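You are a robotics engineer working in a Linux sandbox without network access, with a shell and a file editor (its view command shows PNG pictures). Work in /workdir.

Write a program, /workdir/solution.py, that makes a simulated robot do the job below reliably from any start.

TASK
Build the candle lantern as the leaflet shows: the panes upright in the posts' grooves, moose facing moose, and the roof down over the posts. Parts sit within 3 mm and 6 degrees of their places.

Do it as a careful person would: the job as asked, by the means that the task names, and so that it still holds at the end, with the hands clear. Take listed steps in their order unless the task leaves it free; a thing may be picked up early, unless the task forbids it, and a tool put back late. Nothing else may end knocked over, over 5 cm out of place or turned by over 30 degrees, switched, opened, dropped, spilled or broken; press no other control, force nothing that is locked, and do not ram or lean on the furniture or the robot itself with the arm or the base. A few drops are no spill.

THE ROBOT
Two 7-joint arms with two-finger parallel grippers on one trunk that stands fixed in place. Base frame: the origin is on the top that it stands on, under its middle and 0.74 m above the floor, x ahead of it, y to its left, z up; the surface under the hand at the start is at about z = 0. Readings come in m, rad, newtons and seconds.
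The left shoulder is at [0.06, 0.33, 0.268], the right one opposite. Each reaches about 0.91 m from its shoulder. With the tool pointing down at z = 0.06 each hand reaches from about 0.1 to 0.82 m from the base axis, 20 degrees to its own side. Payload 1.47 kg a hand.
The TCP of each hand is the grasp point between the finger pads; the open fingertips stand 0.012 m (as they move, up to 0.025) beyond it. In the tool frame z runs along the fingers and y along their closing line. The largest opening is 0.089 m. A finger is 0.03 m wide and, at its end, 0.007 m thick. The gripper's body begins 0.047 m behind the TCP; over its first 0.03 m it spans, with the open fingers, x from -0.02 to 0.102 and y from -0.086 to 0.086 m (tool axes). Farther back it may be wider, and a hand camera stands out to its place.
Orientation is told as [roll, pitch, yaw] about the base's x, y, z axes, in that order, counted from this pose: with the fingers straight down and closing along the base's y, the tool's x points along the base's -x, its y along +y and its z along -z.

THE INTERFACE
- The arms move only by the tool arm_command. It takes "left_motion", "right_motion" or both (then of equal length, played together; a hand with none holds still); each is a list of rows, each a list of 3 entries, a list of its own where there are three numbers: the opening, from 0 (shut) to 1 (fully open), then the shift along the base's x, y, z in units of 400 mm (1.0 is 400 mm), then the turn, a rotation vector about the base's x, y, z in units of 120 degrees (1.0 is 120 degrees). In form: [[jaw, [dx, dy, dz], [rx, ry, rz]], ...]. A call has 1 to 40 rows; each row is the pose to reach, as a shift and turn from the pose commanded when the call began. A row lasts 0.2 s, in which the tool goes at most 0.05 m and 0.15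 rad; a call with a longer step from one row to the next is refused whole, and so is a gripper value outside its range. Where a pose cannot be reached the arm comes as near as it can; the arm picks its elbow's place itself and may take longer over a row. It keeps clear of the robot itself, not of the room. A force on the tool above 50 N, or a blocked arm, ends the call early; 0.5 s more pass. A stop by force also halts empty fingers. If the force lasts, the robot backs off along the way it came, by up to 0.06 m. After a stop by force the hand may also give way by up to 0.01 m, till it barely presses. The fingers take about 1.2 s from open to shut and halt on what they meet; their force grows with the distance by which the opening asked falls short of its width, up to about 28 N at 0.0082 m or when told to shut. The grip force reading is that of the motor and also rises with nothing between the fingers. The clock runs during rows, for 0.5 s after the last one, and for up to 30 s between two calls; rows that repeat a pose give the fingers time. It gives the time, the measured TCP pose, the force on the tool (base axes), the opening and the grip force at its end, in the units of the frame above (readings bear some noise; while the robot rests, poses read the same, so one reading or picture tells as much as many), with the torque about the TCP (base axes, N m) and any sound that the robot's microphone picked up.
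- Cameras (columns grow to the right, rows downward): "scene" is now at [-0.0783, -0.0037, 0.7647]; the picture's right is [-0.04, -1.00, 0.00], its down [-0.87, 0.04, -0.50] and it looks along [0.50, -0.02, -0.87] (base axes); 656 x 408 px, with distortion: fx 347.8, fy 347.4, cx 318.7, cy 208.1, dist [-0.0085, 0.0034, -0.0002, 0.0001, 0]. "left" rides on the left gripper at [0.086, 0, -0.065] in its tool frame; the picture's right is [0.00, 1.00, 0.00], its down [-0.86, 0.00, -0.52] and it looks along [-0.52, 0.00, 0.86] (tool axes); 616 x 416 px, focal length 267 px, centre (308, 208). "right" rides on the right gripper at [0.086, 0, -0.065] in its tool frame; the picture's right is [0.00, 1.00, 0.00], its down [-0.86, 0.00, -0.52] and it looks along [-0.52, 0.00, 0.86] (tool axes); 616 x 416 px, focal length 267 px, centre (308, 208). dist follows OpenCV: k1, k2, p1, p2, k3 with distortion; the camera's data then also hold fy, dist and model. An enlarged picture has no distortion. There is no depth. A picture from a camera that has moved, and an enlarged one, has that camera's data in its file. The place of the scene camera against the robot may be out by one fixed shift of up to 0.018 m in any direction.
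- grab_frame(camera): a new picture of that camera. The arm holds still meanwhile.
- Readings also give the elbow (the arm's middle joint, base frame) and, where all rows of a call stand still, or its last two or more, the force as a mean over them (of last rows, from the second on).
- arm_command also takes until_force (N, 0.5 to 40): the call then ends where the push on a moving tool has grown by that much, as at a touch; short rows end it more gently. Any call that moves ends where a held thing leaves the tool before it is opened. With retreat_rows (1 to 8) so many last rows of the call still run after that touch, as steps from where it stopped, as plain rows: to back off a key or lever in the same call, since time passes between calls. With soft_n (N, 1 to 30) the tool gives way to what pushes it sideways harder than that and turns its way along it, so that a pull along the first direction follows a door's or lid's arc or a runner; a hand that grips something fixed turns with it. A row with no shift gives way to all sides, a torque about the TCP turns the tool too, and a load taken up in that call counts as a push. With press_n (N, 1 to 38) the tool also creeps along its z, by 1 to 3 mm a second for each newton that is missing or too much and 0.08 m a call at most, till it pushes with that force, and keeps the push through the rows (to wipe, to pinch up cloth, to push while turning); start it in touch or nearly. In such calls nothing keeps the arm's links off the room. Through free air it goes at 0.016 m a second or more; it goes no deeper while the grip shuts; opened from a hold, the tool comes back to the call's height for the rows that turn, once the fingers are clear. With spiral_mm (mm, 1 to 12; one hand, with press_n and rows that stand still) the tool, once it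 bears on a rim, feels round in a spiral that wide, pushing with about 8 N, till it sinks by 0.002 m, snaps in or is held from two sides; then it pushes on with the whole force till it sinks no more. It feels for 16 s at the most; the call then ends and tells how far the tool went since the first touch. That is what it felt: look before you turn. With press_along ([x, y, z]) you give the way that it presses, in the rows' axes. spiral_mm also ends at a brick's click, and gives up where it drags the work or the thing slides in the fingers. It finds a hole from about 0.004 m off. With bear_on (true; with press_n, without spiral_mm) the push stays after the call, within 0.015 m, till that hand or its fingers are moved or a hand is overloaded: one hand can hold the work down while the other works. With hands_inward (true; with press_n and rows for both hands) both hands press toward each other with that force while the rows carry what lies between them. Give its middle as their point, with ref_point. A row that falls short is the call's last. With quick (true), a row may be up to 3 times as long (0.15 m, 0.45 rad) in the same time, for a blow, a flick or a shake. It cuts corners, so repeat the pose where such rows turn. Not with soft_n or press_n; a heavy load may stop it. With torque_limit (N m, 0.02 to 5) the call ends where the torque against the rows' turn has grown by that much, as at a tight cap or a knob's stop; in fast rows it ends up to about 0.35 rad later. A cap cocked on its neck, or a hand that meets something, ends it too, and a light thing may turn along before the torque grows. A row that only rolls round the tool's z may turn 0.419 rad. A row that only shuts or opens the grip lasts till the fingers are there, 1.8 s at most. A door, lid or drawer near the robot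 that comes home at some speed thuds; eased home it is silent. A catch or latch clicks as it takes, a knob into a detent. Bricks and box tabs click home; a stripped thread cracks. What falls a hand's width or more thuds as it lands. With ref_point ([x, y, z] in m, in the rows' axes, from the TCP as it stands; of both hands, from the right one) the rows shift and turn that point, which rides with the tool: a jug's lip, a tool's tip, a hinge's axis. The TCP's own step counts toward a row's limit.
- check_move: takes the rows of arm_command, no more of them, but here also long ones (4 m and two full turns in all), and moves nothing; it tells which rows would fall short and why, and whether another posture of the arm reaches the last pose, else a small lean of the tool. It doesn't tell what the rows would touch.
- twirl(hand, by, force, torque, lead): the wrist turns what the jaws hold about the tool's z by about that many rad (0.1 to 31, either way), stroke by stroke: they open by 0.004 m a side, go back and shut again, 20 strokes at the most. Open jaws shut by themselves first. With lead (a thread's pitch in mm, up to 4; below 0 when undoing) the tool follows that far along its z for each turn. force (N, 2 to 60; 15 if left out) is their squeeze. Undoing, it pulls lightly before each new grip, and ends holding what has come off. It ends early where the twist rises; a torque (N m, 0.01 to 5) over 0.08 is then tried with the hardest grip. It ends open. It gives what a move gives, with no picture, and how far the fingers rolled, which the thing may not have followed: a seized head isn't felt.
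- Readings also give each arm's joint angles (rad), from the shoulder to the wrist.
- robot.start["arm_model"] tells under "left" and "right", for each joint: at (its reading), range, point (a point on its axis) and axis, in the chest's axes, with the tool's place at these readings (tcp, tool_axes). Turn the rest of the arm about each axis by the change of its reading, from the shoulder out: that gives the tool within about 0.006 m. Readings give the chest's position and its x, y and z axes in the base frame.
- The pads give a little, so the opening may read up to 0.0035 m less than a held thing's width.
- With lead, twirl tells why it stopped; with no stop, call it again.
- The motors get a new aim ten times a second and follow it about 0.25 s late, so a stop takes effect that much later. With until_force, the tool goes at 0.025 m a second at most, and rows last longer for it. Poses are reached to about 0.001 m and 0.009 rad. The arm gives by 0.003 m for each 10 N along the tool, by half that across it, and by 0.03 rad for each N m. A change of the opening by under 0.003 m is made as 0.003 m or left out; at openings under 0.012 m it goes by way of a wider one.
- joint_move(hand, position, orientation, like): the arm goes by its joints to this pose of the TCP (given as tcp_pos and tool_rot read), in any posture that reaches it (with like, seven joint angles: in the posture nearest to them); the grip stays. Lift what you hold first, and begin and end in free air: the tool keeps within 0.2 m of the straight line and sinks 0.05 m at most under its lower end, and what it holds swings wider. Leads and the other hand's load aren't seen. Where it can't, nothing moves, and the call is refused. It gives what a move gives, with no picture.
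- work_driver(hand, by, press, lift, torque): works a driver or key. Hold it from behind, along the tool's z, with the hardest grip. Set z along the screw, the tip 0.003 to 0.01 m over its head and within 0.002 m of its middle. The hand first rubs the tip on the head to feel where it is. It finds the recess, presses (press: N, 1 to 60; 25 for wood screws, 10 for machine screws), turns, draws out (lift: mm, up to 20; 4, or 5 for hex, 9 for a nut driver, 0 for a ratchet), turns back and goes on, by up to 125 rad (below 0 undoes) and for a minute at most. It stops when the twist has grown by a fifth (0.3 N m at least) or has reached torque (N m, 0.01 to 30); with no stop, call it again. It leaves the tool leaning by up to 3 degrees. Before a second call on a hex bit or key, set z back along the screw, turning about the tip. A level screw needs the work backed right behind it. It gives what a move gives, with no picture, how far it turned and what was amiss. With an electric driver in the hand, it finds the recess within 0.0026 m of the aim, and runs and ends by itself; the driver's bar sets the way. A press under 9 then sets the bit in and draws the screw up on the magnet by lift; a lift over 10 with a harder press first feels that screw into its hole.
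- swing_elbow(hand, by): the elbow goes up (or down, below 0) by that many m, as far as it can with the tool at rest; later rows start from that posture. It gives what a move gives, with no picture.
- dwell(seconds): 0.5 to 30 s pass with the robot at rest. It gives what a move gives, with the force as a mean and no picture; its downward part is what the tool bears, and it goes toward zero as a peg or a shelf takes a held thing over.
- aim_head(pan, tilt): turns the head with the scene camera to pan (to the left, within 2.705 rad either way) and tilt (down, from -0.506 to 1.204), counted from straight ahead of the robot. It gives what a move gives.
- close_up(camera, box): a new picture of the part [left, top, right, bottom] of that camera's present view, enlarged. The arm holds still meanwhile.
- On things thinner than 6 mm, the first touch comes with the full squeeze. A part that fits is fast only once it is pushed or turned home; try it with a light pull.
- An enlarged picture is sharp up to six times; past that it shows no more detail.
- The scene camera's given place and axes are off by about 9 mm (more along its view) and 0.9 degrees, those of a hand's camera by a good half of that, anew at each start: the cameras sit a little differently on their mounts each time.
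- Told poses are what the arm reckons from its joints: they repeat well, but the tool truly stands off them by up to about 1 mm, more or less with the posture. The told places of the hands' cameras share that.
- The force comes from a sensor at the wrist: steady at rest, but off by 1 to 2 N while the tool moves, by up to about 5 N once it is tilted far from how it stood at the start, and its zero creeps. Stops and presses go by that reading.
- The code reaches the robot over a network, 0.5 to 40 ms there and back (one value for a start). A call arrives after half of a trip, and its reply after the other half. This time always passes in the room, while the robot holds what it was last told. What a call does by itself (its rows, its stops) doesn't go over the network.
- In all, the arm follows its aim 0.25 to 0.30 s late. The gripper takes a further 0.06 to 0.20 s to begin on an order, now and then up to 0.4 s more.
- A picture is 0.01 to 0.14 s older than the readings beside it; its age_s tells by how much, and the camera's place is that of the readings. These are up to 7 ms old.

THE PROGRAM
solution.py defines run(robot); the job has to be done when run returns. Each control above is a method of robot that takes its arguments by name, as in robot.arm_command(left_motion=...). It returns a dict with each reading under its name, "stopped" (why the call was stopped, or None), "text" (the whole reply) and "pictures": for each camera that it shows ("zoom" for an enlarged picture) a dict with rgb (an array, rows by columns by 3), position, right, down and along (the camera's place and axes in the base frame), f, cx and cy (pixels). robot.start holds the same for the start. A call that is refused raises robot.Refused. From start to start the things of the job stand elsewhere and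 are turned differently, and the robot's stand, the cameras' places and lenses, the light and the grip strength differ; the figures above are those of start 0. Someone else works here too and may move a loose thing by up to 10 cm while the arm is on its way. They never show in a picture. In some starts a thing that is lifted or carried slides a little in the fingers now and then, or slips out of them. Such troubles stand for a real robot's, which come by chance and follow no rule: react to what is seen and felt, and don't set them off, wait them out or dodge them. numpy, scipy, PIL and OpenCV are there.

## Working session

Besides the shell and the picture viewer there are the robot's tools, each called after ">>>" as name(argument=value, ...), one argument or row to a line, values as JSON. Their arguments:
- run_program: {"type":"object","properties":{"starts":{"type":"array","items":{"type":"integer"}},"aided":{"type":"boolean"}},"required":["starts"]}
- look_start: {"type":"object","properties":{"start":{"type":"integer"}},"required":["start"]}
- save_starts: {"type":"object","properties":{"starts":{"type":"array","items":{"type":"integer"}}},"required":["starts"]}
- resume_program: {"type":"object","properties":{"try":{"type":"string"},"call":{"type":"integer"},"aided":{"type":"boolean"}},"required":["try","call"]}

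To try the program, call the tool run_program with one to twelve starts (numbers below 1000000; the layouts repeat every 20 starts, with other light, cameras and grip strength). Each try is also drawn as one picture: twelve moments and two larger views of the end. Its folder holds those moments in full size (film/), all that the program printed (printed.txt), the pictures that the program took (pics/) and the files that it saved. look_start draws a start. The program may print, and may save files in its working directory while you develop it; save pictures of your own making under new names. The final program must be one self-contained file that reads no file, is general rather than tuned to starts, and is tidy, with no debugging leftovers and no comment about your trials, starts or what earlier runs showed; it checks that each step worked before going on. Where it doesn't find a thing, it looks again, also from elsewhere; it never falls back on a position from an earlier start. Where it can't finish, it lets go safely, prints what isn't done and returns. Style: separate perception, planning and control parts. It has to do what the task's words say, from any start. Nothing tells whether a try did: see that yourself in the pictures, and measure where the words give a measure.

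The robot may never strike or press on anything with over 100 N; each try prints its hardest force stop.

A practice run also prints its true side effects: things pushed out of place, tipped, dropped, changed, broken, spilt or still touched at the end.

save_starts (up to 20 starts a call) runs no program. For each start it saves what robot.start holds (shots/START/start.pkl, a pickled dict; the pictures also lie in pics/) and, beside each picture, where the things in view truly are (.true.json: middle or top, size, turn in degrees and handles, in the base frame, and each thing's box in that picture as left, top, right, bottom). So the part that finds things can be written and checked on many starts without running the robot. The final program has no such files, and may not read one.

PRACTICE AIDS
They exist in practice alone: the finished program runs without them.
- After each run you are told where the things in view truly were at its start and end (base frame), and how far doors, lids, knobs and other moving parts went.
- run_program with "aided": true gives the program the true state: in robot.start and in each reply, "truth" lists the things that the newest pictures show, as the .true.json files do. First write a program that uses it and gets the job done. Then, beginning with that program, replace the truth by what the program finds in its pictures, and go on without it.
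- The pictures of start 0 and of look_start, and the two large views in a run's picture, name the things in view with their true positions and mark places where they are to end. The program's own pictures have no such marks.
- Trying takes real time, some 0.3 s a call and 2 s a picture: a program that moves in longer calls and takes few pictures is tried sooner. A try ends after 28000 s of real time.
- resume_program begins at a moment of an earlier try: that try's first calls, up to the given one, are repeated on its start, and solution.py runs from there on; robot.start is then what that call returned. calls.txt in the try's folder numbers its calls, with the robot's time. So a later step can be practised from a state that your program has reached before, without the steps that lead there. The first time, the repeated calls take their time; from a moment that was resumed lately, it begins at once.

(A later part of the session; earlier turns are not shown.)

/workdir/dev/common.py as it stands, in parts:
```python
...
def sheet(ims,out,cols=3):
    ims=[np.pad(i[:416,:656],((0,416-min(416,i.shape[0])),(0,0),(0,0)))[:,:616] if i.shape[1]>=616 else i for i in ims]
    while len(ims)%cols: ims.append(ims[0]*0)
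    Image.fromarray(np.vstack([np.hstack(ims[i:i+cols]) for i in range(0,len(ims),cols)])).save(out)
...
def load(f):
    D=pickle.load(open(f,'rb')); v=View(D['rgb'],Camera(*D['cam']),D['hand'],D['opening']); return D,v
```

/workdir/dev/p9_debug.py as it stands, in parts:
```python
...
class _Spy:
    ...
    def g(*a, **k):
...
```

>>> run_program(
  starts=[20,22,24,25,29,9,40,41,43,46,47,48],
  aided=true,
)

```text
start 20: the program ran to its end; ended at 426 s after 327 calls; force stops 0; side effects: none; picture: runs/017_start20/film.png
truly, at the start (base frame, m): lantern base middle [0.344, -0.007, 0.017], turned 77.0 degrees; pillar candle middle [0.524, 0.261, 0.03], turned 84.0 degrees; grooved post middle [0.3, 0.28, 0.075], turned -59.0 degrees; grooved post middle [0.351, 0.311, 0.075], turned 31.0 degrees; grooved post middle [0.331, 0.229, 0.075], turned 31.0 degrees; grooved post middle [0.382, 0.26, 0.075], turned -149.0 degrees; moose pane middle [0.387, -0.234, 0.062], turned -66.0 degrees; pine pane middle [0.427, -0.325, 0.062], turned -66.0 degrees; moose pane middle [0.478, -0.303, 0.062], turned -66.0 degrees; pine pane middle [0.438, -0.211, 0.062], turned -66.0 degrees; copper roof middle [0.231, -0.232, 0.035], turned 81.0 degrees; post block middle [0.341, 0.27, 0.012], turned -59.0 degrees; pane block middle [0.432, -0.268, 0.012], turned -66.0 degrees; lantern leaflet middle [0.641, 0.01, 0.133], turned -89.0 degrees
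truly, at the end (base frame, m): lantern base middle [0.344, -0.007, 0.017], turned 77.0 degrees; pillar candle middle [0.344, -0.007, 0.052], turned -48.0 degrees; grooved post middle [0.378, -0.062, 0.073], turned -101.0 degrees; grooved post middle [0.309, 0.048, 0.073], turned 77.0 degrees; grooved post middle [0.398, 0.028, 0.073], turned -13.0 degrees; grooved post middle [0.289, -0.042, 0.073], turned 168.0 degrees; moose pane middle [0.334, -0.052, 0.078], turned -12.0 degrees; pine pane middle [0.298, 0.003, 0.078], turned 77.0 degrees; moose pane middle [0.354, 0.038, 0.078], turned -12.0 degrees; pine pane middle [0.388, -0.016, 0.078], turned -103.0 degrees; copper roof middle [0.344, -0.006, 0.16], turned 78.0 degrees; pressure gauge middle [0.276, 0.64, 0.021], turned -90.0 degrees; filter pad middle [0.451, 0.537, 0.071], turned -90.0 degrees; hollow frame middle [0.451, 0.572, 0.071], turned -90.0 degrees; end plate middle [0.451, 0.502, 0.071], turned -90.0 degrees; filter pad middle [0.451, 0.607, 0.071], turned -90.0 degrees
The lantern is built.
real 585s, 327 calls

start 22: the program ran to its end; ended at 174 s after 135 calls; force stops 0; side effects: none; picture: runs/017_start22/film.png
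truly, at the start (base frame, m): lantern base middle [0.173, 0.182, 0.017], turned 53.0 degrees; pillar candle middle [0.432, 0.108, 0.03], turned -107.0 degrees; grooved post middle [0.371, 0.268, 0.075], turned -75.0 degrees; grooved post middle [0.429, 0.283, 0.075], turned 15.0 degrees; grooved post middle [0.386, 0.21, 0.075], turned 15.0 degrees; grooved post middle [0.444, 0.225, 0.075], turned -165.0 degrees; moose pane middle [0.326, -0.146, 0.062], turned -80.0 degrees; pine pane middle [0.344, -0.245, 0.062], turned -80.0 degrees; moose pane middle [0.398, -0.235, 0.062], turned -80.0 degrees; pine pane middle [0.381, -0.137, 0.062], turned -80.0 degrees; copper roof middle [0.195, -0.164, 0.035], turned 145.0 degrees; post block middle [0.408, 0.247, 0.012], turned -75.0 degrees; pane block middle [0.362, -0.191, 0.012], turned -80.0 degrees; lantern leaflet middle [0.609, 0.003, 0.133], turned -89.0 degrees; end plate middle [0.451, 0.502, 0.071], turned -90.0 degrees; filter pad middle [0.451, 0.537, 0.071], turned -90.0 degrees
truly, at the end (base frame, m): lantern base middle [0.173, 0.182, 0.017], turned 53.0 degrees; pillar candle middle [0.434, 0.108, 0.03], turned 13.0 degrees; grooved post middle [0.371, 0.268, 0.075], turned -75.0 degrees; grooved post middle [0.429, 0.283, 0.075], turned 15.0 degrees; grooved post middle [0.386, 0.21, 0.075], turned 15.0 degrees; grooved post middle [0.444, 0.225, 0.075], turned -165.0 degrees; moose pane middle [0.326, -0.146, 0.062], turned -80.0 degrees; pine pane middle [0.344, -0.245, 0.062], turned -80.0 degrees; moose pane middle [0.398, -0.235, 0.062], turned -80.0 degrees; pine pane middle [0.381, -0.137, 0.062], turned -80.0 degrees; copper roof middle [0.195, -0.164, 0.035], turned 145.0 degrees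; pressure gauge middle [0.276, 0.64, 0.021], turned -90.0 degrees; filter pad middle [0.451, 0.537, 0.071], turned -90.0 degrees; hollow frame middle [0.451, 0.572, 0.071], turned -90.0 degrees; end plate middle [0.451, 0.502, 0.071], turned -90.0 degrees; filter pad middle [0.451, 0.607, 0.071], turned -90.0 degrees
Setback: the pictures of the base disagree
Setback: the left arm falls short
Setback: the left arm falls short
Setback: the left arm falls short
Not done: candle, post, post, post, post, moose pane, moose pane, pine pane, pine pane, roof
real 220s, 135 calls

start 24: the program ran to its end; ended at 429 s after 343 calls; force stops 0; side effects: none; picture: runs/017_start24/film.png
truly, at the start (base frame, m): lantern base middle [0.358, 0.018, 0.017], turned 1.0 degrees; pillar candle middle [0.202, 0.049, 0.03], turned 129.0 degrees; grooved post middle [0.301, 0.231, 0.075], turned -120.0 degrees; grooved post middle [0.353, 0.2, 0.075], turned -30.0 degrees; grooved post middle [0.271, 0.179, 0.075], turned -30.0 degrees; grooved post middle [0.323, 0.149, 0.075], turned 150.0 degrees; moose pane middle [0.394, -0.197, 0.062], turned -93.0 degrees; pine pane middle [0.389, -0.296, 0.062], turned -93.0 degrees; moose pane middle [0.444, -0.299, 0.062], turned -93.0 degrees; pine pane middle [0.45, -0.2, 0.062], turned -93.0 degrees; copper roof middle [0.128, -0.174, 0.035], turned -35.0 degrees; lantern leaflet middle [0.561, 0.122, 0.133], turned -91.0 degrees; pane block middle [0.419, -0.248, 0.012], turned -93.0 degrees; post block middle [0.312, 0.19, 0.012], turned -120.0 degrees; end plate middle [0.401, 0.502, 0.071], turned -90.0 degrees
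truly, at the end (base frame, m): lantern base middle [0.358, 0.018, 0.017], turned 0.0 degrees; grooved post middle [0.312, -0.028, 0.073], turned -180.0 degrees; grooved post middle [0.405, -0.028, 0.073], turned -88.0 degrees; grooved post middle [0.405, 0.064, 0.073], turned 0.0 degrees; grooved post middle [0.312, 0.064, 0.073], turned 90.0 degrees; moose pane middle [0.313, 0.018, 0.078], turned -90.0 degrees; moose pane middle [0.404, 0.018, 0.078], turned -90.0 degrees; pine pane middle [0.359, 0.064, 0.078], turned 0.0 degrees; copper roof middle [0.359, 0.018, 0.16], turned -90.0 degrees; filter pad middle [0.401, 0.537, 0.071], turned -90.0 degrees; hollow frame middle [0.401, 0.572, 0.071], turned -90.0 degrees; end plate middle [0.401, 0.502, 0.071], turned -90.0 degrees; filter pad middle [0.401, 0.607, 0.071], turned -90.0 degrees; pressure gauge middle [0.226, 0.64, 0.021], turned -90.0 degrees; waffle plate middle [0.401, 0.642, 0.071], turned 90.0 degrees; filter pad middle [0.401, 0.677, 0.071], turned -90.0 degrees
The lantern is built.
real 588s, 343 calls

start 25: the program ran to its end; ended at 434 s after 421 calls; force stops 0; side effects: none; picture: runs/017_start25/film.png
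truly, at the start (base frame, m): lantern base middle [0.397, 0.048, 0.017], turned -89.0 degrees; pillar candle middle [0.173, 0.239, 0.03], turned 166.0 degrees; grooved post middle [0.327, 0.222, 0.075], turned -80.0 degrees; grooved post middle [0.387, 0.232, 0.075], turned 10.0 degrees; grooved post middle [0.337, 0.163, 0.075], turned 10.0 degrees; grooved post middle [0.397, 0.173, 0.075], turned -170.0 degrees; moose pane middle [0.333, -0.258, 0.062], turned -90.0 degrees; pine pane middle [0.334, -0.358, 0.062], turned -90.0 degrees; moose pane middle [0.39, -0.358, 0.062], turned -90.0 degrees; pine pane middle [0.389, -0.258, 0.062], turned -90.0 degrees; copper roof middle [0.22, -0.009, 0.035], turned 1.0 degrees; lantern leaflet middle [0.595, -0.021, 0.133], turned -89.0 degrees; post block middle [0.362, 0.197, 0.012], turned -80.0 degrees; pane block middle [0.361, -0.308, 0.012], turned -90.0 degrees; end plate middle [0.401, 0.452, 0.071], turned -90.0 degrees; filter pad middle [0.401, 0.487, 0.071], turned -90.0 degrees
truly, at the end (base frame, m): lantern base middle [0.397, 0.048, 0.017], turned -89.0 degrees; grooved post middle [0.444, 0.002, 0.073], turned -90.0 degrees; grooved post middle [0.35, 0.093, 0.073], turned 91.0 degrees; grooved post middle [0.442, 0.094, 0.073], turned 1.0 degrees; grooved post middle [0.352, 0.0, 0.073], turned 180.0 degrees; moose pane middle [0.397, 0.094, 0.078], turned 1.0 degrees; pine pane middle [0.351, 0.047, 0.078], turned -88.0 degrees; copper roof middle [0.396, 0.047, 0.16], turned 1.0 degrees; hollow frame middle [0.401, 0.522, 0.071], turned -90.0 degrees; filter pad middle [0.401, 0.557, 0.071], turned -90.0 degrees; pressure gauge middle [0.226, 0.59, 0.021], turned -90.0 degrees; filter pad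 middle [0.401, 0.487, 0.071], turned -90.0 degrees; waffle plate middle [0.401, 0.592, 0.071], turned 90.0 degrees; end plate middle [0.401, 0.452, 0.071], turned -90.0 degrees; filter pad middle [0.401, 0.627, 0.071], turned -90.0 degrees; slotted block middle [0.401, 0.54, 0.015], turned -90.0 degrees
The lantern is built.
real 617s, 421 calls

start 29: the program ran to its end; ended at 467 s after 349 calls; force stops 0; side effects: none; picture: runs/017_start29/film.png
truly, at the start (base frame, m): lantern base middle [0.36, 0.062, 0.017], turned 53.0 degrees; pillar candle middle [0.505, -0.142, 0.03], turned 119.0 degrees; grooved post middle [0.258, 0.252, 0.075], turned -82.0 degrees; grooved post middle [0.318, 0.26, 0.075], turned 8.0 degrees; grooved post middle [0.267, 0.192, 0.075], turned 8.0 degrees; grooved post middle [0.326, 0.201, 0.075], turned -172.0 degrees; moose pane middle [0.34, -0.179, 0.062], turned -104.0 degrees; pine pane middle [0.316, -0.277, 0.062], turned -104.0 degrees; moose pane middle [0.371, -0.29, 0.062], turned -104.0 degrees; pine pane middle [0.394, -0.192, 0.062], turned -104.0 degrees; copper roof middle [0.171, -0.174, 0.035], turned 125.0 degrees; pane block middle [0.355, -0.235, 0.012], turned -104.0 degrees; post block middle [0.292, 0.226, 0.012], turned -82.0 degrees; lantern leaflet middle [0.65, 0.02, 0.133], turned -90.0 degrees; end plate middle [0.451, 0.502, 0.071], turned -90.0 degrees
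truly, at the end (base frame, m): lantern base middle [0.36, 0.062, 0.017], turned 53.0 degrees; pillar candle middle [0.36, 0.061, 0.052], turned 67.0 degrees; grooved post middle [0.295, 0.053, 0.073], turned 143.0 degrees; grooved post middle [0.424, 0.071, 0.073], turned -37.0 degrees; grooved post middle [0.351, 0.126, 0.073], turned 52.0 degrees; grooved post middle [0.368, -0.003, 0.073], turned -127.0 degrees; moose pane middle [0.323, 0.09, 0.078], turned -127.0 degrees; pine pane middle [0.331, 0.026, 0.078], turned -37.0 degrees; moose pane middle [0.396, 0.035, 0.078], turned -127.0 degrees; pine pane middle [0.387, 0.099, 0.078], turned -37.0 degrees; copper roof middle [0.359, 0.062, 0.16], turned 143.0 degrees; pressure gauge middle [0.276, 0.64, 0.021], turned -90.0 degrees; filter pad middle [0.451, 0.537, 0.071], turned -90.0 degrees; hollow frame middle [0.451, 0.572, 0.071], turned -90.0 degrees; end plate middle [0.451, 0.502, 0.071], turned -90.0 degrees; filter pad middle [0.451, 0.607, 0.071], turned -90.0 degrees
The lantern is built.
real 632s, 349 calls

start 9: the program ran to its end; ended at 440 s after 341 calls; force stops 0; side effects: none; picture: runs/017_start9/film.png
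truly, at the start (base frame, m): lantern base middle [0.36, 0.062, 0.017], turned 53.0 degrees; pillar candle middle [0.505, -0.142, 0.03], turned 119.0 degrees; grooved post middle [0.258, 0.252, 0.075], turned -82.0 degrees; grooved post middle [0.318, 0.26, 0.075], turned 8.0 degrees; grooved post middle [0.267, 0.192, 0.075], turned 8.0 degrees; grooved post middle [0.326, 0.201, 0.075], turned -172.0 degrees; moose pane middle [0.34, -0.179, 0.062], turned -104.0 degrees; pine pane middle [0.316, -0.277, 0.062], turned -104.0 degrees; moose pane middle [0.371, -0.29, 0.062], turned -104.0 degrees; pine pane middle [0.394, -0.192, 0.062], turned -104.0 degrees; copper roof middle [0.171, -0.174, 0.035], turned 125.0 degrees; pane block middle [0.355, -0.235, 0.012], turned -104.0 degrees; post block middle [0.292, 0.226, 0.012], turned -82.0 degrees; lantern leaflet middle [0.65, 0.02, 0.133], turned -90.0 degrees; end plate middle [0.451, 0.502, 0.071], turned -90.0 degrees; filter pad middle [0.451, 0.537, 0.071], turned -90.0 degrees
truly, at the end (base frame, m): lantern base middle [0.36, 0.062, 0.017], turned 53.0 degrees; pillar candle middle [0.36, 0.062, 0.052], turned 67.0 degrees; grooved post middle [0.295, 0.054, 0.073], turned 143.0 degrees; grooved post middle [0.425, 0.071, 0.073], turned -38.0 degrees; grooved post middle [0.351, 0.127, 0.073], turned 53.0 degrees; grooved post middle [0.368, -0.002, 0.073], turned -127.0 degrees; moose pane middle [0.323, 0.091, 0.078], turned -128.0 degrees; pine pane middle [0.332, 0.027, 0.078], turned -38.0 degrees; moose pane middle [0.396, 0.035, 0.078], turned -128.0 degrees; pine pane middle [0.387, 0.1, 0.078], turned -37.0 degrees; copper roof middle [0.36, 0.063, 0.16], turned 143.0 degrees; pressure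 gauge middle [0.276, 0.64, 0.021], turned -90.0 degrees; filter pad middle [0.451, 0.537, 0.071], turned -90.0 degrees; hollow frame middle [0.451, 0.572, 0.071], turned -90.0 degrees; end plate middle [0.451, 0.502, 0.071], turned -90.0 degrees; filter pad middle [0.451, 0.607, 0.071], turned -90.0 degrees
The lantern is built.
real 609s, 341 calls

start 40: the program ran to its end; ended at 430 s after 325 calls; force stops 0; side effects: none; picture: runs/017_start40/film.png
truly, at the start (base frame, m): lantern base middle [0.344, -0.007, 0.017], turned 77.0 degrees; pillar candle middle [0.524, 0.261, 0.03], turned 84.0 degrees; grooved post middle [0.3, 0.28, 0.075], turned -59.0 degrees; grooved post middle [0.351, 0.311, 0.075], turned 31.0 degrees; grooved post middle [0.331, 0.229, 0.075], turned 31.0 degrees; grooved post middle [0.382, 0.26, 0.075], turned -149.0 degrees; moose pane middle [0.387, -0.234, 0.062], turned -66.0 degrees; pine pane middle [0.427, -0.325, 0.062], turned -66.0 degrees; moose pane middle [0.478, -0.303, 0.062], turned -66.0 degrees; pine pane middle [0.438, -0.211, 0.062], turned -66.0 degrees; copper roof middle [0.231, -0.232, 0.035], turned 81.0 degrees; pane block middle [0.432, -0.268, 0.012], turned -66.0 degrees; post block middle [0.341, 0.27, 0.012], turned -59.0 degrees; lantern leaflet middle [0.641, 0.01, 0.133], turned -89.0 degrees
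truly, at the end (base frame, m): lantern base middle [0.344, -0.007, 0.017], turned 77.0 degrees; pillar candle middle [0.344, -0.008, 0.052], turned -78.0 degrees; grooved post middle [0.379, -0.063, 0.073], turned -102.0 degrees; grooved post middle [0.309, 0.048, 0.073], turned 78.0 degrees; grooved post middle [0.399, 0.027, 0.073], turned -13.0 degrees; grooved post middle [0.289, -0.042, 0.073], turned 166.0 degrees; moose pane middle [0.334, -0.052, 0.078], turned -12.0 degrees; pine pane middle [0.299, 0.003, 0.078], turned 77.0 degrees; moose pane middle [0.354, 0.037, 0.078], turned -13.0 degrees; pine pane middle [0.389, -0.017, 0.078], turned -102.0 degrees; copper roof middle [0.344, -0.007, 0.16], turned 77.0 degrees; pressure gauge middle [0.276, 0.64, 0.021], turned -90.0 degrees; filter pad middle [0.451, 0.537, 0.071], turned -90.0 degrees; hollow frame middle [0.451, 0.572, 0.071], turned -90.0 degrees; end plate middle [0.451, 0.502, 0.071], turned -90.0 degrees; filter pad middle [0.451, 0.607, 0.071], turned -90.0 degrees
The lantern is built.
real 591s, 325 calls

start 41: the program ran to its end; ended at 423 s after 327 calls; force stops 0; side effects: none; picture: runs/017_start41/film.png
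truly, at the start (base frame, m): lantern base middle [0.36, 0.036, 0.017], turned 91.0 degrees; pillar candle middle [0.486, 0.109, 0.03], turned 21.0 degrees; grooved post middle [0.401, 0.284, 0.075], turned -103.0 degrees; grooved post middle [0.459, 0.271, 0.075], turned -13.0 degrees; grooved post middle [0.387, 0.226, 0.075], turned -13.0 degrees; grooved post middle [0.446, 0.212, 0.075], turned 167.0 degrees; moose pane middle [0.401, -0.244, 0.062], turned -63.0 degrees; pine pane middle [0.445, -0.333, 0.062], turned -63.0 degrees; moose pane middle [0.495, -0.308, 0.062], turned -63.0 degrees; pine pane middle [0.451, -0.219, 0.062], turned -63.0 degrees; copper roof middle [0.128, -0.127, 0.035], turned 9.0 degrees; pane block middle [0.448, -0.276, 0.012], turned -63.0 degrees; post block middle [0.423, 0.248, 0.012], turned -103.0 degrees; lantern leaflet middle [0.641, 0.07, 0.133], turned -95.0 degrees
truly, at the end (base frame, m): lantern base middle [0.36, 0.035, 0.017], turned 91.0 degrees; pillar candle middle [0.36, 0.036, 0.052], turned 22.0 degrees; grooved post middle [0.315, -0.012, 0.073], turned -178.0 degrees; grooved post middle [0.407, -0.01, 0.073], turned -88.0 degrees; grooved post middle [0.405, 0.082, 0.073], turned 1.0 degrees; grooved post middle [0.313, 0.081, 0.073], turned 90.0 degrees; moose pane middle [0.359, 0.082, 0.078], turned 1.0 degrees; pine pane middle [0.314, 0.035, 0.078], turned 91.0 degrees; moose pane middle [0.361, -0.01, 0.078], turned 1.0 degrees; pine pane middle [0.406, 0.037, 0.078], turned -89.0 degrees; copper roof middle [0.359, 0.035, 0.16], turned 1.0 degrees; pressure gauge middle [0.276, 0.64, 0.021], turned -90.0 degrees; filter pad middle [0.451, 0.537, 0.071], turned -90.0 degrees; hollow frame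 middle [0.451, 0.572, 0.071], turned -90.0 degrees; end plate middle [0.451, 0.502, 0.071], turned -90.0 degrees; filter pad middle [0.451, 0.607, 0.071], turned -90.0 degrees
The lantern is built.
real 585s, 327 calls

start 43: the program ran to its end; ended at 471 s after 372 calls; force stops 0; side effects: none; picture: runs/017_start43/film.png
truly, at the start (base frame, m): lantern base middle [0.369, 0.071, 0.017], turned -180.0 degrees; pillar candle middle [0.223, 0.361, 0.03], turned -104.0 degrees; grooved post middle [0.282, 0.262, 0.075], turned -92.0 degrees; grooved post middle [0.342, 0.26, 0.075], turned -2.0 degrees; grooved post middle [0.28, 0.202, 0.075], turned -2.0 degrees; grooved post middle [0.34, 0.2, 0.075], turned 178.0 degrees; moose pane middle [0.347, -0.122, 0.062], turned -87.0 degrees; pine pane middle [0.353, -0.222, 0.062], turned -87.0 degrees; moose pane middle [0.409, -0.218, 0.062], turned -87.0 degrees; pine pane middle [0.402, -0.118, 0.062], turned -87.0 degrees; copper roof middle [0.208, -0.292, 0.035], turned -56.0 degrees; lantern leaflet middle [0.55, 0.02, 0.133], turned -90.0 degrees; pane block middle [0.378, -0.17, 0.012], turned -87.0 degrees; post block middle [0.311, 0.231, 0.012], turned -92.0 degrees
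truly, at the end (base frame, m): lantern base middle [0.369, 0.07, 0.017], turned -180.0 degrees; pillar candle middle [0.369, 0.07, 0.052], turned -104.0 degrees; grooved post middle [0.415, 0.025, 0.073], turned -90.0 degrees; grooved post middle [0.415, 0.116, 0.073], turned 0.0 degrees; grooved post middle [0.323, 0.116, 0.073], turned 89.0 degrees; grooved post middle [0.323, 0.024, 0.073], turned 179.0 degrees; moose pane middle [0.323, 0.069, 0.078], turned -90.0 degrees; pine pane middle [0.37, 0.024, 0.078], turned 1.0 degrees; moose pane middle [0.415, 0.071, 0.078], turned -90.0 degrees; pine pane middle [0.37, 0.116, 0.078], turned -179.0 degrees; copper roof middle [0.37, 0.07, 0.16], turned 90.0 degrees; filter pad middle [0.351, 0.537, 0.071], turned -90.0 degrees; hollow frame middle [0.351, 0.572, 0.071], turned -90.0 degrees; end plate middle [0.351, 0.502, 0.071], turned -90.0 degrees; filter pad middle [0.351, 0.607, 0.071], turned -90.0 degrees; waffle plate middle [0.351, 0.642, 0.071], turned 90.0 degrees
The lantern is built.
real 641s, 372 calls

start 46: the program ran to its end; ended at 435 s after 357 calls; force stops 0; side effects: none; picture: runs/017_start46/film.png
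truly, at the start (base frame, m): lantern base middle [0.382, 0.052, 0.017], turned 65.0 degrees; pillar candle middle [0.235, 0.155, 0.03], turned -72.0 degrees; grooved post middle [0.346, 0.315, 0.075], turned -71.0 degrees; grooved post middle [0.403, 0.334, 0.075], turned 19.0 degrees; grooved post middle [0.365, 0.258, 0.075], turned 19.0 degrees; grooved post middle [0.422, 0.277, 0.075], turned -161.0 degrees; moose pane middle [0.379, -0.184, 0.062], turned -109.0 degrees; pine pane middle [0.346, -0.279, 0.062], turned -109.0 degrees; moose pane middle [0.399, -0.297, 0.062], turned -109.0 degrees; pine pane middle [0.432, -0.202, 0.062], turned -109.0 degrees; copper roof middle [0.115, -0.183, 0.035], turned -71.0 degrees; pane block middle [0.389, -0.241, 0.012], turned -109.0 degrees; post block middle [0.384, 0.296, 0.012], turned -71.0 degrees; lantern leaflet middle [0.591, 0.082, 0.133], turned -92.0 degrees
truly, at the end (base frame, m): lantern base middle [0.383, 0.051, 0.017], turned 65.0 degrees; pillar candle middle [0.383, 0.052, 0.052], turned -67.0 degrees; grooved post middle [0.404, -0.01, 0.073], turned -115.0 degrees; grooved post middle [0.444, 0.073, 0.073], turned -25.0 degrees; grooved post middle [0.361, 0.113, 0.073], turned 64.0 degrees; grooved post middle [0.321, 0.029, 0.073], turned 154.0 degrees; moose pane middle [0.424, 0.032, 0.078], turned -115.0 degrees; pine pane middle [0.362, 0.01, 0.078], turned -25.0 degrees; moose pane middle [0.341, 0.071, 0.078], turned -115.0 degrees; pine pane middle [0.403, 0.093, 0.078], turned -25.0 degrees; copper roof middle [0.383, 0.052, 0.16], turned 65.0 degrees; end plate middle [0.401, 0.552, 0.071], turned -90.0 degrees; filter pad middle [0.401, 0.587, 0.071], turned -90.0 degrees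; hollow frame middle [0.401, 0.622, 0.071], turned -90.0 degrees; filter pad middle [0.401, 0.657, 0.071], turned -90.0 degrees; pressure gauge middle [0.226, 0.69, 0.021], turned -90.0 degrees
The lantern is built.
real 601s, 357 calls

start 47: the program ran to its end; ended at 386 s after 270 calls; force stops 0; side effects: none; picture: runs/017_start47/film.png
truly, at the start (base frame, m): lantern base middle [0.179, 0.084, 0.017], turned -49.0 degrees; pillar candle middle [0.375, -0.077, 0.03], turned 78.0 degrees; grooved post middle [0.288, 0.336, 0.075], turned -118.0 degrees; grooved post middle [0.341, 0.308, 0.075], turned -28.0 degrees; grooved post middle [0.26, 0.283, 0.075], turned -28.0 degrees; grooved post middle [0.313, 0.255, 0.075], turned 152.0 degrees; moose pane middle [0.27, -0.185, 0.062], turned -82.0 degrees; pine pane middle [0.283, -0.284, 0.062], turned -82.0 degrees; moose pane middle [0.338, -0.276, 0.062], turned -82.0 degrees; pine pane middle [0.325, -0.177, 0.062], turned -82.0 degrees; copper roof middle [0.055, -0.145, 0.035], turned -116.0 degrees; lantern leaflet middle [0.549, 0.052, 0.133], turned -88.0 degrees; pane block middle [0.304, -0.23, 0.012], turned -82.0 degrees; post block middle [0.301, 0.296, 0.012], turned -118.0 degrees; end plate middle [0.351, 0.552, 0.071], turned -90.0 degrees
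truly, at the end (base frame, m): lantern base middle [0.179, 0.084, 0.017], turned -49.0 degrees; pillar candle middle [0.179, 0.084, 0.052], turned 44.0 degrees; grooved post middle [0.184, 0.149, 0.073], turned 41.0 degrees; grooved post middle [0.245, 0.079, 0.073], turned -49.0 degrees; grooved post middle [0.115, 0.089, 0.073], turned 131.0 degrees; grooved post middle [0.175, 0.019, 0.073], turned -139.0 degrees; moose pane middle [0.214, 0.114, 0.078], turned -49.0 degrees; pine pane middle [0.281, -0.284, 0.062], turned -83.0 degrees; moose pane middle [0.452, -0.264, 0.002], turned -126.0 degrees; pine pane middle [0.322, -0.178, 0.062], turned -83.0 degrees; copper roof middle [0.055, -0.145, 0.035], turned -116.0 degrees; end plate middle [0.351, 0.552, 0.071], turned -90.0 degrees; filter pad middle [0.351, 0.587, 0.071], turned -90.0 degrees; hollow frame middle [0.351, 0.622, 0.071], turned -90.0 degrees; filter pad middle [0.351, 0.657, 0.071], turned -90.0 degrees; waffle plate middle [0.351, 0.692, 0.071], turned 90.0 degrees
Setback: the right arm falls short
Setback: the right arm falls short
Setback: the moose pane is not where it was seen
Setback: the moose pane is not where it was seen
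Not done: moose pane, pine pane, pine pane, roof
real 512s, 270 calls

start 48: the program ran to its end; ended at 445 s after 326 calls; force stops 0; side effects: none; picture: runs/017_start48/film.png
truly, at the start (base frame, m): lantern base middle [0.356, 0.063, 0.017], turned 65.0 degrees; pillar candle middle [0.232, -0.006, 0.03], turned -83.0 degrees; grooved post middle [0.224, 0.258, 0.075], turned -94.0 degrees; grooved post middle [0.284, 0.254, 0.075], turned -4.0 degrees; grooved post middle [0.22, 0.198, 0.075], turned -4.0 degrees; grooved post middle [0.28, 0.194, 0.075], turned 176.0 degrees; moose pane middle [0.355, -0.113, 0.062], turned -97.0 degrees; pine pane middle [0.344, -0.212, 0.062], turned -97.0 degrees; moose pane middle [0.399, -0.218, 0.062], turned -97.0 degrees; pine pane middle [0.411, -0.119, 0.062], turned -97.0 degrees; copper roof middle [0.179, -0.131, 0.035], turned -46.0 degrees; lantern leaflet middle [0.563, -0.044, 0.133], turned -93.0 degrees; post block middle [0.252, 0.226, 0.012], turned -94.0 degrees; pane block middle [0.377, -0.165, 0.012], turned -97.0 degrees; end plate middle [0.401, 0.552, 0.071], turned -90.0 degrees; filter pad middle [0.401, 0.587, 0.071], turned -90.0 degrees
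truly, at the end (base frame, m): lantern base middle [0.356, 0.063, 0.017], turned 65.0 degrees; grooved post middle [0.417, 0.086, 0.073], turned -25.0 degrees; grooved post middle [0.378, 0.002, 0.073], turned -115.0 degrees; grooved post middle [0.334, 0.125, 0.073], turned 65.0 degrees; grooved post middle [0.295, 0.041, 0.073], turned 156.0 degrees; moose pane middle [0.375, 0.105, 0.078], turned -25.0 degrees; pine pane middle [0.314, 0.083, 0.078], turned -115.0 degrees; moose pane middle [0.336, 0.021, 0.078], turned -25.0 degrees; pine pane middle [0.397, 0.045, 0.078], turned 65.0 degrees; copper roof middle [0.355, 0.064, 0.16], turned -25.0 degrees; end plate middle [0.401, 0.552, 0.071], turned -90.0 degrees; filter pad middle [0.401, 0.587, 0.071], turned -90.0 degrees; hollow frame middle [0.401, 0.622, 0.071], turned -90.0 degrees; filter pad middle [0.401, 0.657, 0.071], turned -90.0 degrees; pressure gauge middle [0.226, 0.69, 0.021], turned -90.0 degrees; waffle plate middle [0.401, 0.692, 0.071], turned 90.0 degrees
The lantern is built.
real 604s, 326 calls
```

```bash
cd /workdir; ./lg 017_start22 'errors|SETBACK|mount|plan' | cut -c1-130; W=210 ./ctx 017_start22 'SETBACK the left' 14 0 1; echo; W=210 ./ctx 017_start47 'SETBACK' 22 0 1
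```

```text
 18 c11 errors [0.09]
 22 c14 errors [0.1 0.09]
 26 c17 errors [0.17 0.14 0.15]
 29 c20 errors [0.25 0.31 0.26 0.57]
 32 c23 errors [0.41 0.43 0.3 1.26 0.28]
 35 c23 errors [0.41 0.43 0.3 1.25 0.27]
 35 c23 SETBACK the pictures of the base disagree
 52 c32 errors [0.12]
 55 c35 errors [0.08 0.06]
 58 c38 errors [0.1 0.1 0.12]
 60 c41 errors [0.27 0.39 0.31 0.43]
 63 c44 errors [0.98 0.34 0.85 0.63 0.72]
 63 c44 errors [0.96 0.33 0.85 0.63 0.71]
 63 c44 mount [-0.71 8.2 -5.61] [16.94 6.38 -0.36] [173.8 181.5 0. ] y52.5 
 75 c49 errors [0.01]
 78 c52 errors [0.04 0.04]
 80 c55 errors [0.09 0.14 0.11]
 83 c58 errors [0.15 0.19 0.15 0.18]
 87 c61 errors [0.26 0.3 0.19 0.27 0.38]
 89 c61 errors [0.25 0.29 0.18 0.27 0.38]
 89 c61 mount [-1.43 -1.22 2.24] [3.25 5.98 -2.46] [172.9 181.6 0. ] y52.7 
 91 c62 plan 3.28 left [431.7 106.9 52. ] y90.0  [172.9 181.6 74. ] y82.7 
 97 c66 plan 3.28 left [432.7 108. 52. ] y90.0  [172.9 181.6 74. ] y82.7 
 107 c73 plan 3.19 left [432.8 108.1 77.6] y90.2 r[-0. 2.] [173. 181.4 74.1] y112.8 
 126 c83 SETBACK the left arm falls short
 149 c92 plan 3.27 left [433. 108.5 52. ] y90.0  [173.2 181.5 74. ] y82.5 
 153 c96 plan 3.27 left [432.8 107.9 52. ] y90.0  [173.2 181.5 74. ] y82.5 
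 162 c103 plan 3.18 left [432.6 107.6 77.5] y90.2 r[2. 2.] [173.3 181.3 74.1] y127.6 r[2. 1.]
 178 c113 SETBACK the left arm falls short
 186 c117 plan 3.31 left [240. 540.8 400.4] y125.9 r[-1. 4.] [172.7 181.3 73.8] y127.6 r[2. 1.]
 202 c127 SETBACK the left arm falls short
c76 MEASURE_LOAD left
c77 TRUE in hand pillar candle [0.22 -0.62 -22.7 ] tilt 0 yaw 162
c77 fit v23 candle s0.93 n182 [173. 181.7 61.9] y22.7 r[-2. 0.] d [-0.2 -0.5 0.3] [1. -0. -0.]
c77 fit v23 candle s0.94 n182 [173. 181.7 61.9] y22.7 r[-2. 0.] d [-0.3 -0.5 0.3] [1. -0. -0.]
c77 grip [0. -0.5 -51.8] y-90.2 r[1. -0.]
c78 l 5 g4 [173. 181.5 89.9] [-0.002, 0.002, 1.97] F [0.2, 0.1, -0.8] w 0.036 
c79 l 7 g6 [172.9 181.7 89.8] [-0.002, 0.002, 1.97] F [0.0, -0.2, -1.0] w 0.036 SHORT
c79 TEXT left hand out of reach, approached as far as the arm can: row 3 (row 3: the arm would meet the robot's body; short by 0.003 m and 0.0 rad)
c80 swing_elbow None
c81 l 7 g6 [173. 181.7 89.8] [-0.002, 0.002, 1.97] F [0.1, -0.2, -0.9] w 0.036 SHORT
c81 TEXT left hand out of reach, approached as far as the arm can: row 3 (row 3: the arm would meet the robot's body; short by 0.004 m and 0.0 rad)
c82 swing_elbow None
c83 l 7 g6 [173. 181.7 89.8] [-0.002, 0.002, 1.97] F [0.1, -0.3, -0.9] w 0.036 SHORT
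c83 TEXT left hand out of reach, approached as far as the arm can: row 3 (row 3: the arm would meet the robot's body; short by 0.004 m and 0.0 rad)
c83 SETBACK the left arm falls short

c207 FIT right 
c207 CHOOSE 
c208 plan 1.18 right [337.5 -276.7 131.9] y-81.6 r[2. 2.] [144.5 54.2 122.6] y-49.1 r[1. 1.]
c208 INSERT right 
c210 r 17 [144.1 54.7 266.2] [0.002, -0.002, -0.86] F [0.1, 0.1, -0.8] w 0.0029 
c211 TRUE in hand moose pane [-0.38 0.03 -44.2 ] tilt 0 yaw 0
c211 fit v45 lantern s0.80 n659 [179.5 84.3 0. ] y40.9  d [0.2 -0.1 0. ] [0. 0. 0.]
c211 fit v45 post s0.91 n93 [114.6 89. 8. ] y-49.4 r[2. 2.] d [-0. -0. -0.] [-0. 3. -6.]
c211 fit v45 post s0.91 n68 [174.9 19.4 8. ] y41.0 r[-1. -2.] d [0. -0. -0.] [-2. -1. 1.]
c211 FEEL_PANE right 
c212 r 2 [121.2 78.4 265.3] [0.002, -0.002, -0.853] F [0.2, 0.4, -1.2] w 0.0029 
c213 r 40 g3 [121.1 79.1 237.2] [0.0, 0.0, -0.852] F [-0.2, 0.5, 0.2] w 0.0029 TOUCH row 32
c214 r 2 [121.3 78.6 245. ] [0.002, 0.0, -0.854] F [-0.2, 0.0, -0.8] w 0.0029 
c215 r 2 [103.1 98.7 245.5] [0.0, 0.0, -0.862] F [-0.2, 0.3, -0.6] w 0.0029 
c216 r 20 g3 [103. 98.4 244.4] [0.0, 0.0, -0.862] F [-0.1, 0.3, -0.5] w 0.0029 SHORT
c216 TEXT right hand out of reach, approached as far as the arm can: row 4 (row 4: the arm would meet the other arm; short by 0.003 m and 0.0 rad)
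c217 swing_elbow None
c218 r 20 g3 [103. 98.5 244.5] [0.0, 0.0, -0.862] F [0.0, 0.3, -0.6] w 0.0029 SHORT
c218 TEXT right hand out of reach, approached as far as the arm can: row 4 (row 4: the arm would meet the other arm; short by 0.003 m and 0.0 rad)
c219 swing_elbow None
c220 r 20 g3 [103.2 98.5 245. ] [0.002, 0.0, -0.862] F [-0.2, 0.1, -0.6] w 0.0029 SHORT
c220 TEXT right hand out of reach, approached as far as the arm can: row 4 (row 4: the arm would meet the other arm; short by 0.003 m and 0.0 rad)
c220 SETBACK the right arm falls short
```

```bash
cd /workdir; for d in runs/017_*; do echo $d checks $(grep -c ' check' $d/log.txt) false $(grep -c 'inserted False' $d/log.txt) swings $(grep -c swing_elbow $d/log.txt) short $(grep -c 'SHORT' $d/log.txt); done; python3 - <<'E'
import glob,re,numpy as np
np.set_printoptions(suppress=True,precision=1,linewidth=200)
for f in sorted(glob.glob('runs/017_*/log.txt')):
    L=open(f).read().split('\n'); out=[]
    for i,l in enumerate(L):
        if 'FEEL_PANE' in l:
            seg=L[i:i+16]; g=[x for x in seg if ' grip ' in x]; t=[x for x in seg if 'TRUE' in x and 'pane' in x]
            if len(g)>1 and t:
                v=lambda s,k=0:np.array(re.findall(r'\[([^\]]*)\]',s)[k].split(),float)
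                p=v(g[1]); r=v(g[1],1); c=p+np.array([r[1],-r[0],1000])*.056; T=v(t[0])
                out.append('%s z%.0f sw%.0f'%(c-T,p[2],v(g[0],1)[1]))
    print(f[9:16],*out,sep=' | ')
E
```

```text
runs/017_start20 checks 0 false 0 swings 0 short 0
runs/017_start22 checks 0 false 0 swings 6 short 9
runs/017_start24 checks 12 false 0 swings 0 short 0
runs/017_start25 checks 64 false 0 swings 0 short 0
runs/017_start29 checks 0 false 1 swings 0 short 0
runs/017_start40 checks 0 false 0 swings 0 short 0
runs/017_start41 checks 0 false 0 swings 0 short 0
runs/017_start43 checks 22 false 1 swings 0 short 0
runs/017_start46 checks 18 false 0 swings 0 short 0
runs/017_start47 checks 0 false 0 swings 4 short 6
runs/017_start48 checks 0 false 0 swings 0 short 0
runs/017_start9 checks 6 false 0 swings 0 short 0
start20 | [0.4 0.  0.4] z-100 sw-0 | [ 0.4 -0.3 -0.6] z-100 sw-3 | [ 0.4 -0.  -0.2] z-100 sw-0 | [ 0.9 -0.2 -0.2] z-99 sw-0
start22
start24 | [0.4 0.4 0. ] z-100 sw-3 | [-0.3 -0.3 -0.2] z-100 sw2 | [-0.1 -0.5  0.2] z-100 sw-2 | [ 0.5 -0.2  0.4] z-100 sw-0
start25 | [ 0.9 -0.5  0.5] z-106 sw-0 | [ 1.2 -0.4 -0.4] z-100 sw0 | [-0.3 -0.4  0.2] z-100 sw-0 | [-0.2 -1.2  0. ] z-100 sw2
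start29 | [ 0.5 -0.3  0. ] z-100 sw0 | [1.  0.3 0.1] z-100 sw-2 | [ 0.5 -0.4 -0.2] z-103 sw-2 | [ 0.7 -0.2  0.2] z-100 sw5 | [0.8 0.5 0.2] z-100 sw2
start40 | [ 0.7  1.1 -0.1] z-102 sw-0 | [-0.   0.7  0. ] z-100 sw3 | [ 1.2  0.7 -0.6] z-100 sw2 | [0.9 0.9 0.9] z-100 sw3
start41 | [ 0.8  0.4 -0.5] z-100 sw-2 | [-0.   0.1  0.1] z-100 sw-1 | [-0.3 -0.3  0.3] z-100 sw-3 | [-0.3 -0.1 -0.6] z-100 sw2
start43 | [0.6 0.2 0.1] z-100 sw0 | [-0.4  0.2  4.8] z-100 sw-2 | [1.  0.1 0.2] z-105 sw-2 | [0.2 0.2 0.1] z-100 sw-2 | [ 0.   1.  -0.4] z-100 sw-2
start46 | [ 0.3 -0.5 -0.7] z-100 sw1 | [ 0.1 -0.2 -0.1] z-105 sw2 | [ 0.5 -0.4  0.1] z-100 sw-2 | [-0.1 -1.   0.1] z-104 sw-2
start47 | [ 0.6 -0.2 -0.3] z-100 sw0
start48 | [ 0.4  0.6 -0.2] z-100 sw0 | [0.6 0.1 0. ] z-104 sw-5 | [0.4 0.3 0.1] z-100 sw0 | [ 0.7 -0.2  0.4] z-100 sw1
start9/ | [-0.2 -0.4  0.3] z-100 sw1 | [ 0.7  0.  -0.1] z-100 sw-2 | [-0.4 -0.1 -0.6] z-101 sw3 | [-0.1 -0.5  0.2] z-99 sw-2
```

```bash
cd /workdir; W=190 ./ctx 017_start47 'STOW' 2 26 1; echo; W=150 ./ctx 017_start22 'SETBACK the pic' 8 0;  grep -h ' check' runs/017_start2[45]/log.txt runs/017_start4[36]/log.txt | sed -E 's/^ *[0-9]+ c[0-9]+ +//; s/[0-9.]+/N/g' | cut -c1-110 | sort | uniq -c | sort -rn | head -8; ./lg 014_start22 'mount'; ./lg 010_start2 mount;  ./lg 013_start2 mount
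```

```text
c239 fit v48 roof s0.44 n127 [52.6 -104.9 0. ] y105.3  d [8.8 -9.2 0. ] [0. 0. -76.]
c239 fit v48 roof s0.55 n111 [70.6 -111.5 0. ] y63.7  d [6. 5.9 0. ] [0. 0. -83.]
c239 STOW right
c241 r 15 [334. -277.7 151.4] [0.0, 0.005, -1.44] F [0.0, 0.4, -0.1] w 0.0029 
c242 r 17 g5 [334.5 -277.6 124.1] [-0.001, 0.002, -1.442] F [-0.3, 0.3, 0.6] w 0.0029 TOUCH row 12
c244 r 38 [333.8 -277.4 151.9] [0.0, 0.004, 1.703] F [-0.4, 0.4, -0.4] w 0.0029 
c245 r 17 g5 [334.4 -278.3 124.3] [0.0, 0.002, 1.703] F [-0.7, 0.3, 0.9] w 0.0029 TOUCH row 11
c247 r 32 [500.5 -299.8 145. ] [0.0, 0.005, -2.206] F [-0.2, 0.3, -0.5] w 0.0029 
c248 r 17 g5 [500.3 -300. 99.9] [0.0, 0.003, -2.203] F [-0.1, 0.1, 0.4] w 0.0029 TOUCH row 17
c248 LET_GO right 
c249 r 2 [500.3 -300. 99.8] [0.0, 0.003, -2.203] F [-0.1, 0.2, 0.1] w 0.024 
c250 r 4 [500. -300.1 139.7] [0.0, 0.003, -2.203] F [-0.3, 0.5, -0.5] w 0.024 
c250 FETCH 
c250 CHOOSE 
c251 plan 1.47 right [500. -300. 100.] y53.9  [144.2 54. 122. ] y130.8 
c251 INSPECT right moose pane 
c253 r 32 [481.9 -323.8 195.6] [-0.002, 0.003, 0.941] F [-0.2, 0.5, -0.2] w 0.024 
c254 fit v49 moose pane s0.44 n142 [506.5 -288.4 0. ] y-131.1  d [-13.2 -1.6 0. ] [0. 0. -87.]
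c256 r 9 [512.1 -327.3 195.2] [0.0, 0.004, 1.988] F [-0.2, 0.4, -0.1] w 0.024 
c257 fit v50 moose pane s0.35 n190 [493.8 -298.9 0. ] y-126.2  d [2.7 -5.6 0. ] [0. 0. -2.]
c257 SETBACK the moose pane is not where it was seen
c257 TAKE_STOCK
c259 r 17 [239.6 -540. 400.3] [-0.003, 0.0, -2.201] F [-0.5, 0.6, 0.0] w 0.024 
c260 fit v51 base s0.87 n325 [179. 84.1 0. ] y40.8  d [1.4 0.1 0. ] [0. 0. 1.]
c260 fit v51 pane block s0.81 n143 [299.2 -230.8 0. ] y98.5  d [0.9 -1.1 0. ] [0. 0. 0.]
c260 fit v51 pane block s0.54 n142 [293.6 -218.9 0. ] y105.0  d [-13.3 4.8 0. ] [0. 0. 34.]
c260 fit v51 roof s0.90 n124 [53.9 -145.3 0. ] y63.8  d [-4. -9.8 0. ] [0. 0. 0.]
c260 fit v51 roof s0.50 n124 [80.1 -134.2 0. ] y28.0  d [5.8 -2.3 0. ] [0. 0. 95.]
c260 fit v51 roof s0.48 n124 [64. -168.8 0. ] y22.3  d [3.5 -5.8 0. ] [0. 0. 75.]

c23 fit v6 base s0.87 n425 [172.7 183.3 -0.8] y54.3 r[-4. 3.] d [3. 0.5 -0.9] [2. 5. 1.]
c23 errors [0.41 0.43 0.3 1.26 0.28]
c23 fit v2 base s0.92 n322 [173.5 181.6 0.3] y52.3 r[-3. 5.] d [-0.4 0.1 0.3] [-2. -5. -3.]
c23 fit v3 base s0.96 n448 [173.1 181.1 -0.5] y52.3 r[-4. 1.] d [0.4 -0.1 -0.4] [-1. -3. -2.]
c23 fit v4 base s0.89 n399 [173.6 181.3 0.2] y52.4 r[-3. -0.] d [0.3 -0.1 0.2] [-3. -1. 1.]
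c23 fit v5 base s0.89 n463 [172. 181.5 0.6] y52.6 r[2. 4.] d [-1.2 0.1 0.4] [2. 3. 6.]
c23 fit v6 base s0.86 n425 [173.3 181.8 -0. ] y52.4 r[3. -0.] d [0.2 0. -0. ] [1. -3. -0.]
c23 errors [0.41 0.43 0.3 1.25 0.27]
c23 SETBACK the pictures of the base disagree
     48 check left hand would fall short: (row N: joint N, N at its end (N is at the shoulder); short by N m and N rad
     36 check right hand would fall short: (row N: the arm would meet the robot's body; short by N m and N rad; anothe
     22 check left hand would fall short: (row N: the arm would meet the robot's body; short by N m and N rad; another
      4 check right hand would fall short: (row N: joint N at its end (N is at the shoulder); short by N m and N rad; 
      4 check left hand would fall short: (row N: joint N at its end (N is at the shoulder); short by N m and N rad; a
      2 check right hand would fall short: (row N: joint N, N at its end (N is at the shoulder); short by N m and N ra
 32 c23 mount [0.53 6.05 -5.58] [10.59 1.35 -0.21] [173.4 181.5 0. ] y52.3 
 63 c40 mount [0.36 -1.07 1.91] [3.68 -3.33 9.48] [173.9 182. 0. ] y51.8 
 37 c23 mount [-2.39 -5.24 -5.9 ] [3.63 -0.62 4.51] [172.9 181.8 0. ] y52.5 
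 60 c40 mount [0.3 0.4 5.03] [-6.77 1.27 -0.23] [172.8 181.6 0. ] y52.9 
```

```bash
cd /workdir; W=170 ./ctx 017_start29 'inserted False' 12 0 1; echo; W=170 ./ctx 017_start43 'inserted False' 8 0 1; W=120 ./ctx 017_start25 ' check' 3 1 1; grep -n -E 'CHOOSE|plan ' runs/017_start25/log.txt | awk '{print $2,$3,$4,$5,$6}' | sed -E 's/^[0-9]+ //' | grep plan | tr '\n' ';'
```

```text
c222 r 2 [322.9 89.7 248.8] [-0.002, 0.003, -2.223] F [-0.2, 0.1, -0.8] w 0.0029 
c222 MEASURE_LOAD right
c223 TRUE in hand moose pane [-0.17 -0.02 -43.8 ] tilt 0 yaw 0
c223 fit v46 pane end s0.96 n50 [323.1 90. 149.1] y-127.4 r[2. 2.] d [0. 0.3 -0. ] [-1. -0. -2.]
c223 grip [0.9 0.2 -99.7] y-0.1 r[-1. -2.]
c224 r 3 g4 [328.7 97.1 243.1] [-0.003, -0.108, -2.222] F [-0.2, 0.3, -0.7] w 0.0029 
c225 r 6 g4 [328.6 96.5 235.2] [-0.004, -0.107, -2.222] F [0.0, -0.2, -0.5] w 0.0029 
c226 r 3 g4 [330.4 99.8 235.9] [0.002, -0.113, -2.221] F [-0.3, -0.2, -0.6] w 0.0029 
c227 r 8 g4 [323.9 90.9 231.9] [0.0, 0.005, -2.218] F [-0.1, 0.3, -0.7] w 0.0029 
c228 r 5 g4 [322.6 90.2 224.3] [0.002, 0.005, -2.22] F [0.0, 0.1, -0.5] w 0.0029 
c229 r 28 g6 [323. 90.3 125. ] [0.0, 0.005, -2.218] F [-0.2, 0.0, 0.5] w 0.0029 TOUCH row 25
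c230 r 18 [323.1 89.6 264.1] [0.005, -0.002, -2.219] F [0.2, 0.0, -0.8] w 0.0029 
c230 inserted False [-0.8 45. 164.4] y179.9 r[-4. 4.]

c233 r 2 [415. 69.5 248.4] [0.0, 0.003, -1.562] F [0.3, -0.4, -0.3] w 0.0029 
c233 MEASURE_LOAD right
c234 TRUE in hand moose pane [-1.35 0.01 -48.4 ] tilt 0 yaw -1
c234 fit v46 pane end s0.89 n58 [415.3 69.6 148.8] y-89.6 r[0. -1.] d [0. 0.2 -0. ] [0. 0. -2.]
c234 grip [-1.6 0.2 -99.6] y-0.1 r[0. -2.]
c235 r 2 g4 [414.5 77. 243.3] [0.0, -0.113, -1.564] F [-0.1, -0.1, -0.6] w 0.0029 
c236 r 6 g4 [415.1 76.1 237. ] [0.0, -0.106, -1.564] F [0.2, 0.0, 2.8] w 0.0029 
c237 r 4 [415. 76.3 265.2] [0.0, -0.105, -1.564] F [-0.1, 0.0, -1.0] w 0.0029 
c237 inserted False [46. -2.4 166. ] y-90.1 r[-107. 0.]
c40 mount [-0.53 -6.55 16.17] [3.1 6.36 -1.55] [397.9 48.2 0. ] y1.4 
c40 FETCH 
c40 CHOOSE 
c41 check left hand would fall short: (row 5: joint 2, 4 at its end (1 is at the shoulder); short by 0.041 m and 0.0 rad
c42 check left hand would fall short: (row 5: joint 2, 4 at its end (1 is at the shoulder); short by 0.041 m and 0.0 rad
c89 plan 6.63 left;c141 plan 6.56 left;c148 plan 3.91 left;c161 plan 3.46 left;c165 plan 2.83 left;c172 plan 0.05 left;c185 plan 0.09 left;c189 plan 0.11 left;c196 plan 0.08 left;c209 plan 0.08 left;c213 plan 0.12 left;c220 plan 0.10 left;c233 plan 0.08 left;c237 plan 0.19 left;c244 plan 0.15 left;c259 plan 1.90 right;c263 plan 1.39 right;c270 plan 1.37 right;c293 plan 1.90 right;c297 plan 1.77 right;c304 plan 1.58 right;c327 plan 1.38 right;c331 plan 1.38 right;c338 plan 1.33 right;c361 plan 1.69 right;c365 plan 1.69 right;c372 plan 1.66 right;c395 plan 0.12 right;c399 plan 0.12 right;c406 plan 0.09 right;
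```

```bash
cd /workdir; cat > dev/t8.py <<'E'
exec(open('dev/common.py').read())
ims=[]
for f in sys.argv[1:]:
    D=pickle.load(open(f,'rb')); ims.append(D['rgb'])
sheet(ims,'m1.png',cols=min(len(ims),2))
E
python3 dev/t8.py runs/014_start26/end.pkl runs/014_start27/end.pkl runs/017_start47/end.pkl runs/017_start22/end.pkl && echo ok; for s in 26 27; do W=260 ./ctx 014_start$s 'SETBACK the pine pane slip' 3 0; done
```

```text
ok
c256 r 5 [433.7 -201.8 130.8] [0.0, 0.004, 1.215] F [0.0, 0.1, -0.5] w 0.0029 
c256 INSERT right 
c258 r 17 [433.7 -201.7 265.3] [-0.003, 0.002, 1.215] F [-0.2, 0.3, -0.1] w 0.0 STOP stopped in row 5 (right hand): the held thing left the tool; the commanded pose is now the measured one || t: 336.2 left_tcp_pos: [0.2403, 0.5397, 0.3997] left_tool_rot: [0.00
c258 SETBACK the pine pane slipped out of the fingers
c222 r 5 [324.4 -178.2 131.3] [-0.002, 0.0, -1.442] F [0.1, 0.2, -0.2] w 0.0028 
c222 INSERT right 
c224 r 14 [324.3 -179.1 264.9] [0.0, 0.0, -1.442] F [-0.1, -0.2, 0.1] w 0.0 STOP stopped in row 5 (right hand): the held thing left the tool; the commanded pose is now the measured one || t: 292.6 left_tcp_pos: [0.2396, 0.5397, 0.3998] left_tool_rot: [-0.003, 
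c224 SETBACK the pine pane slipped out of the fingers
```

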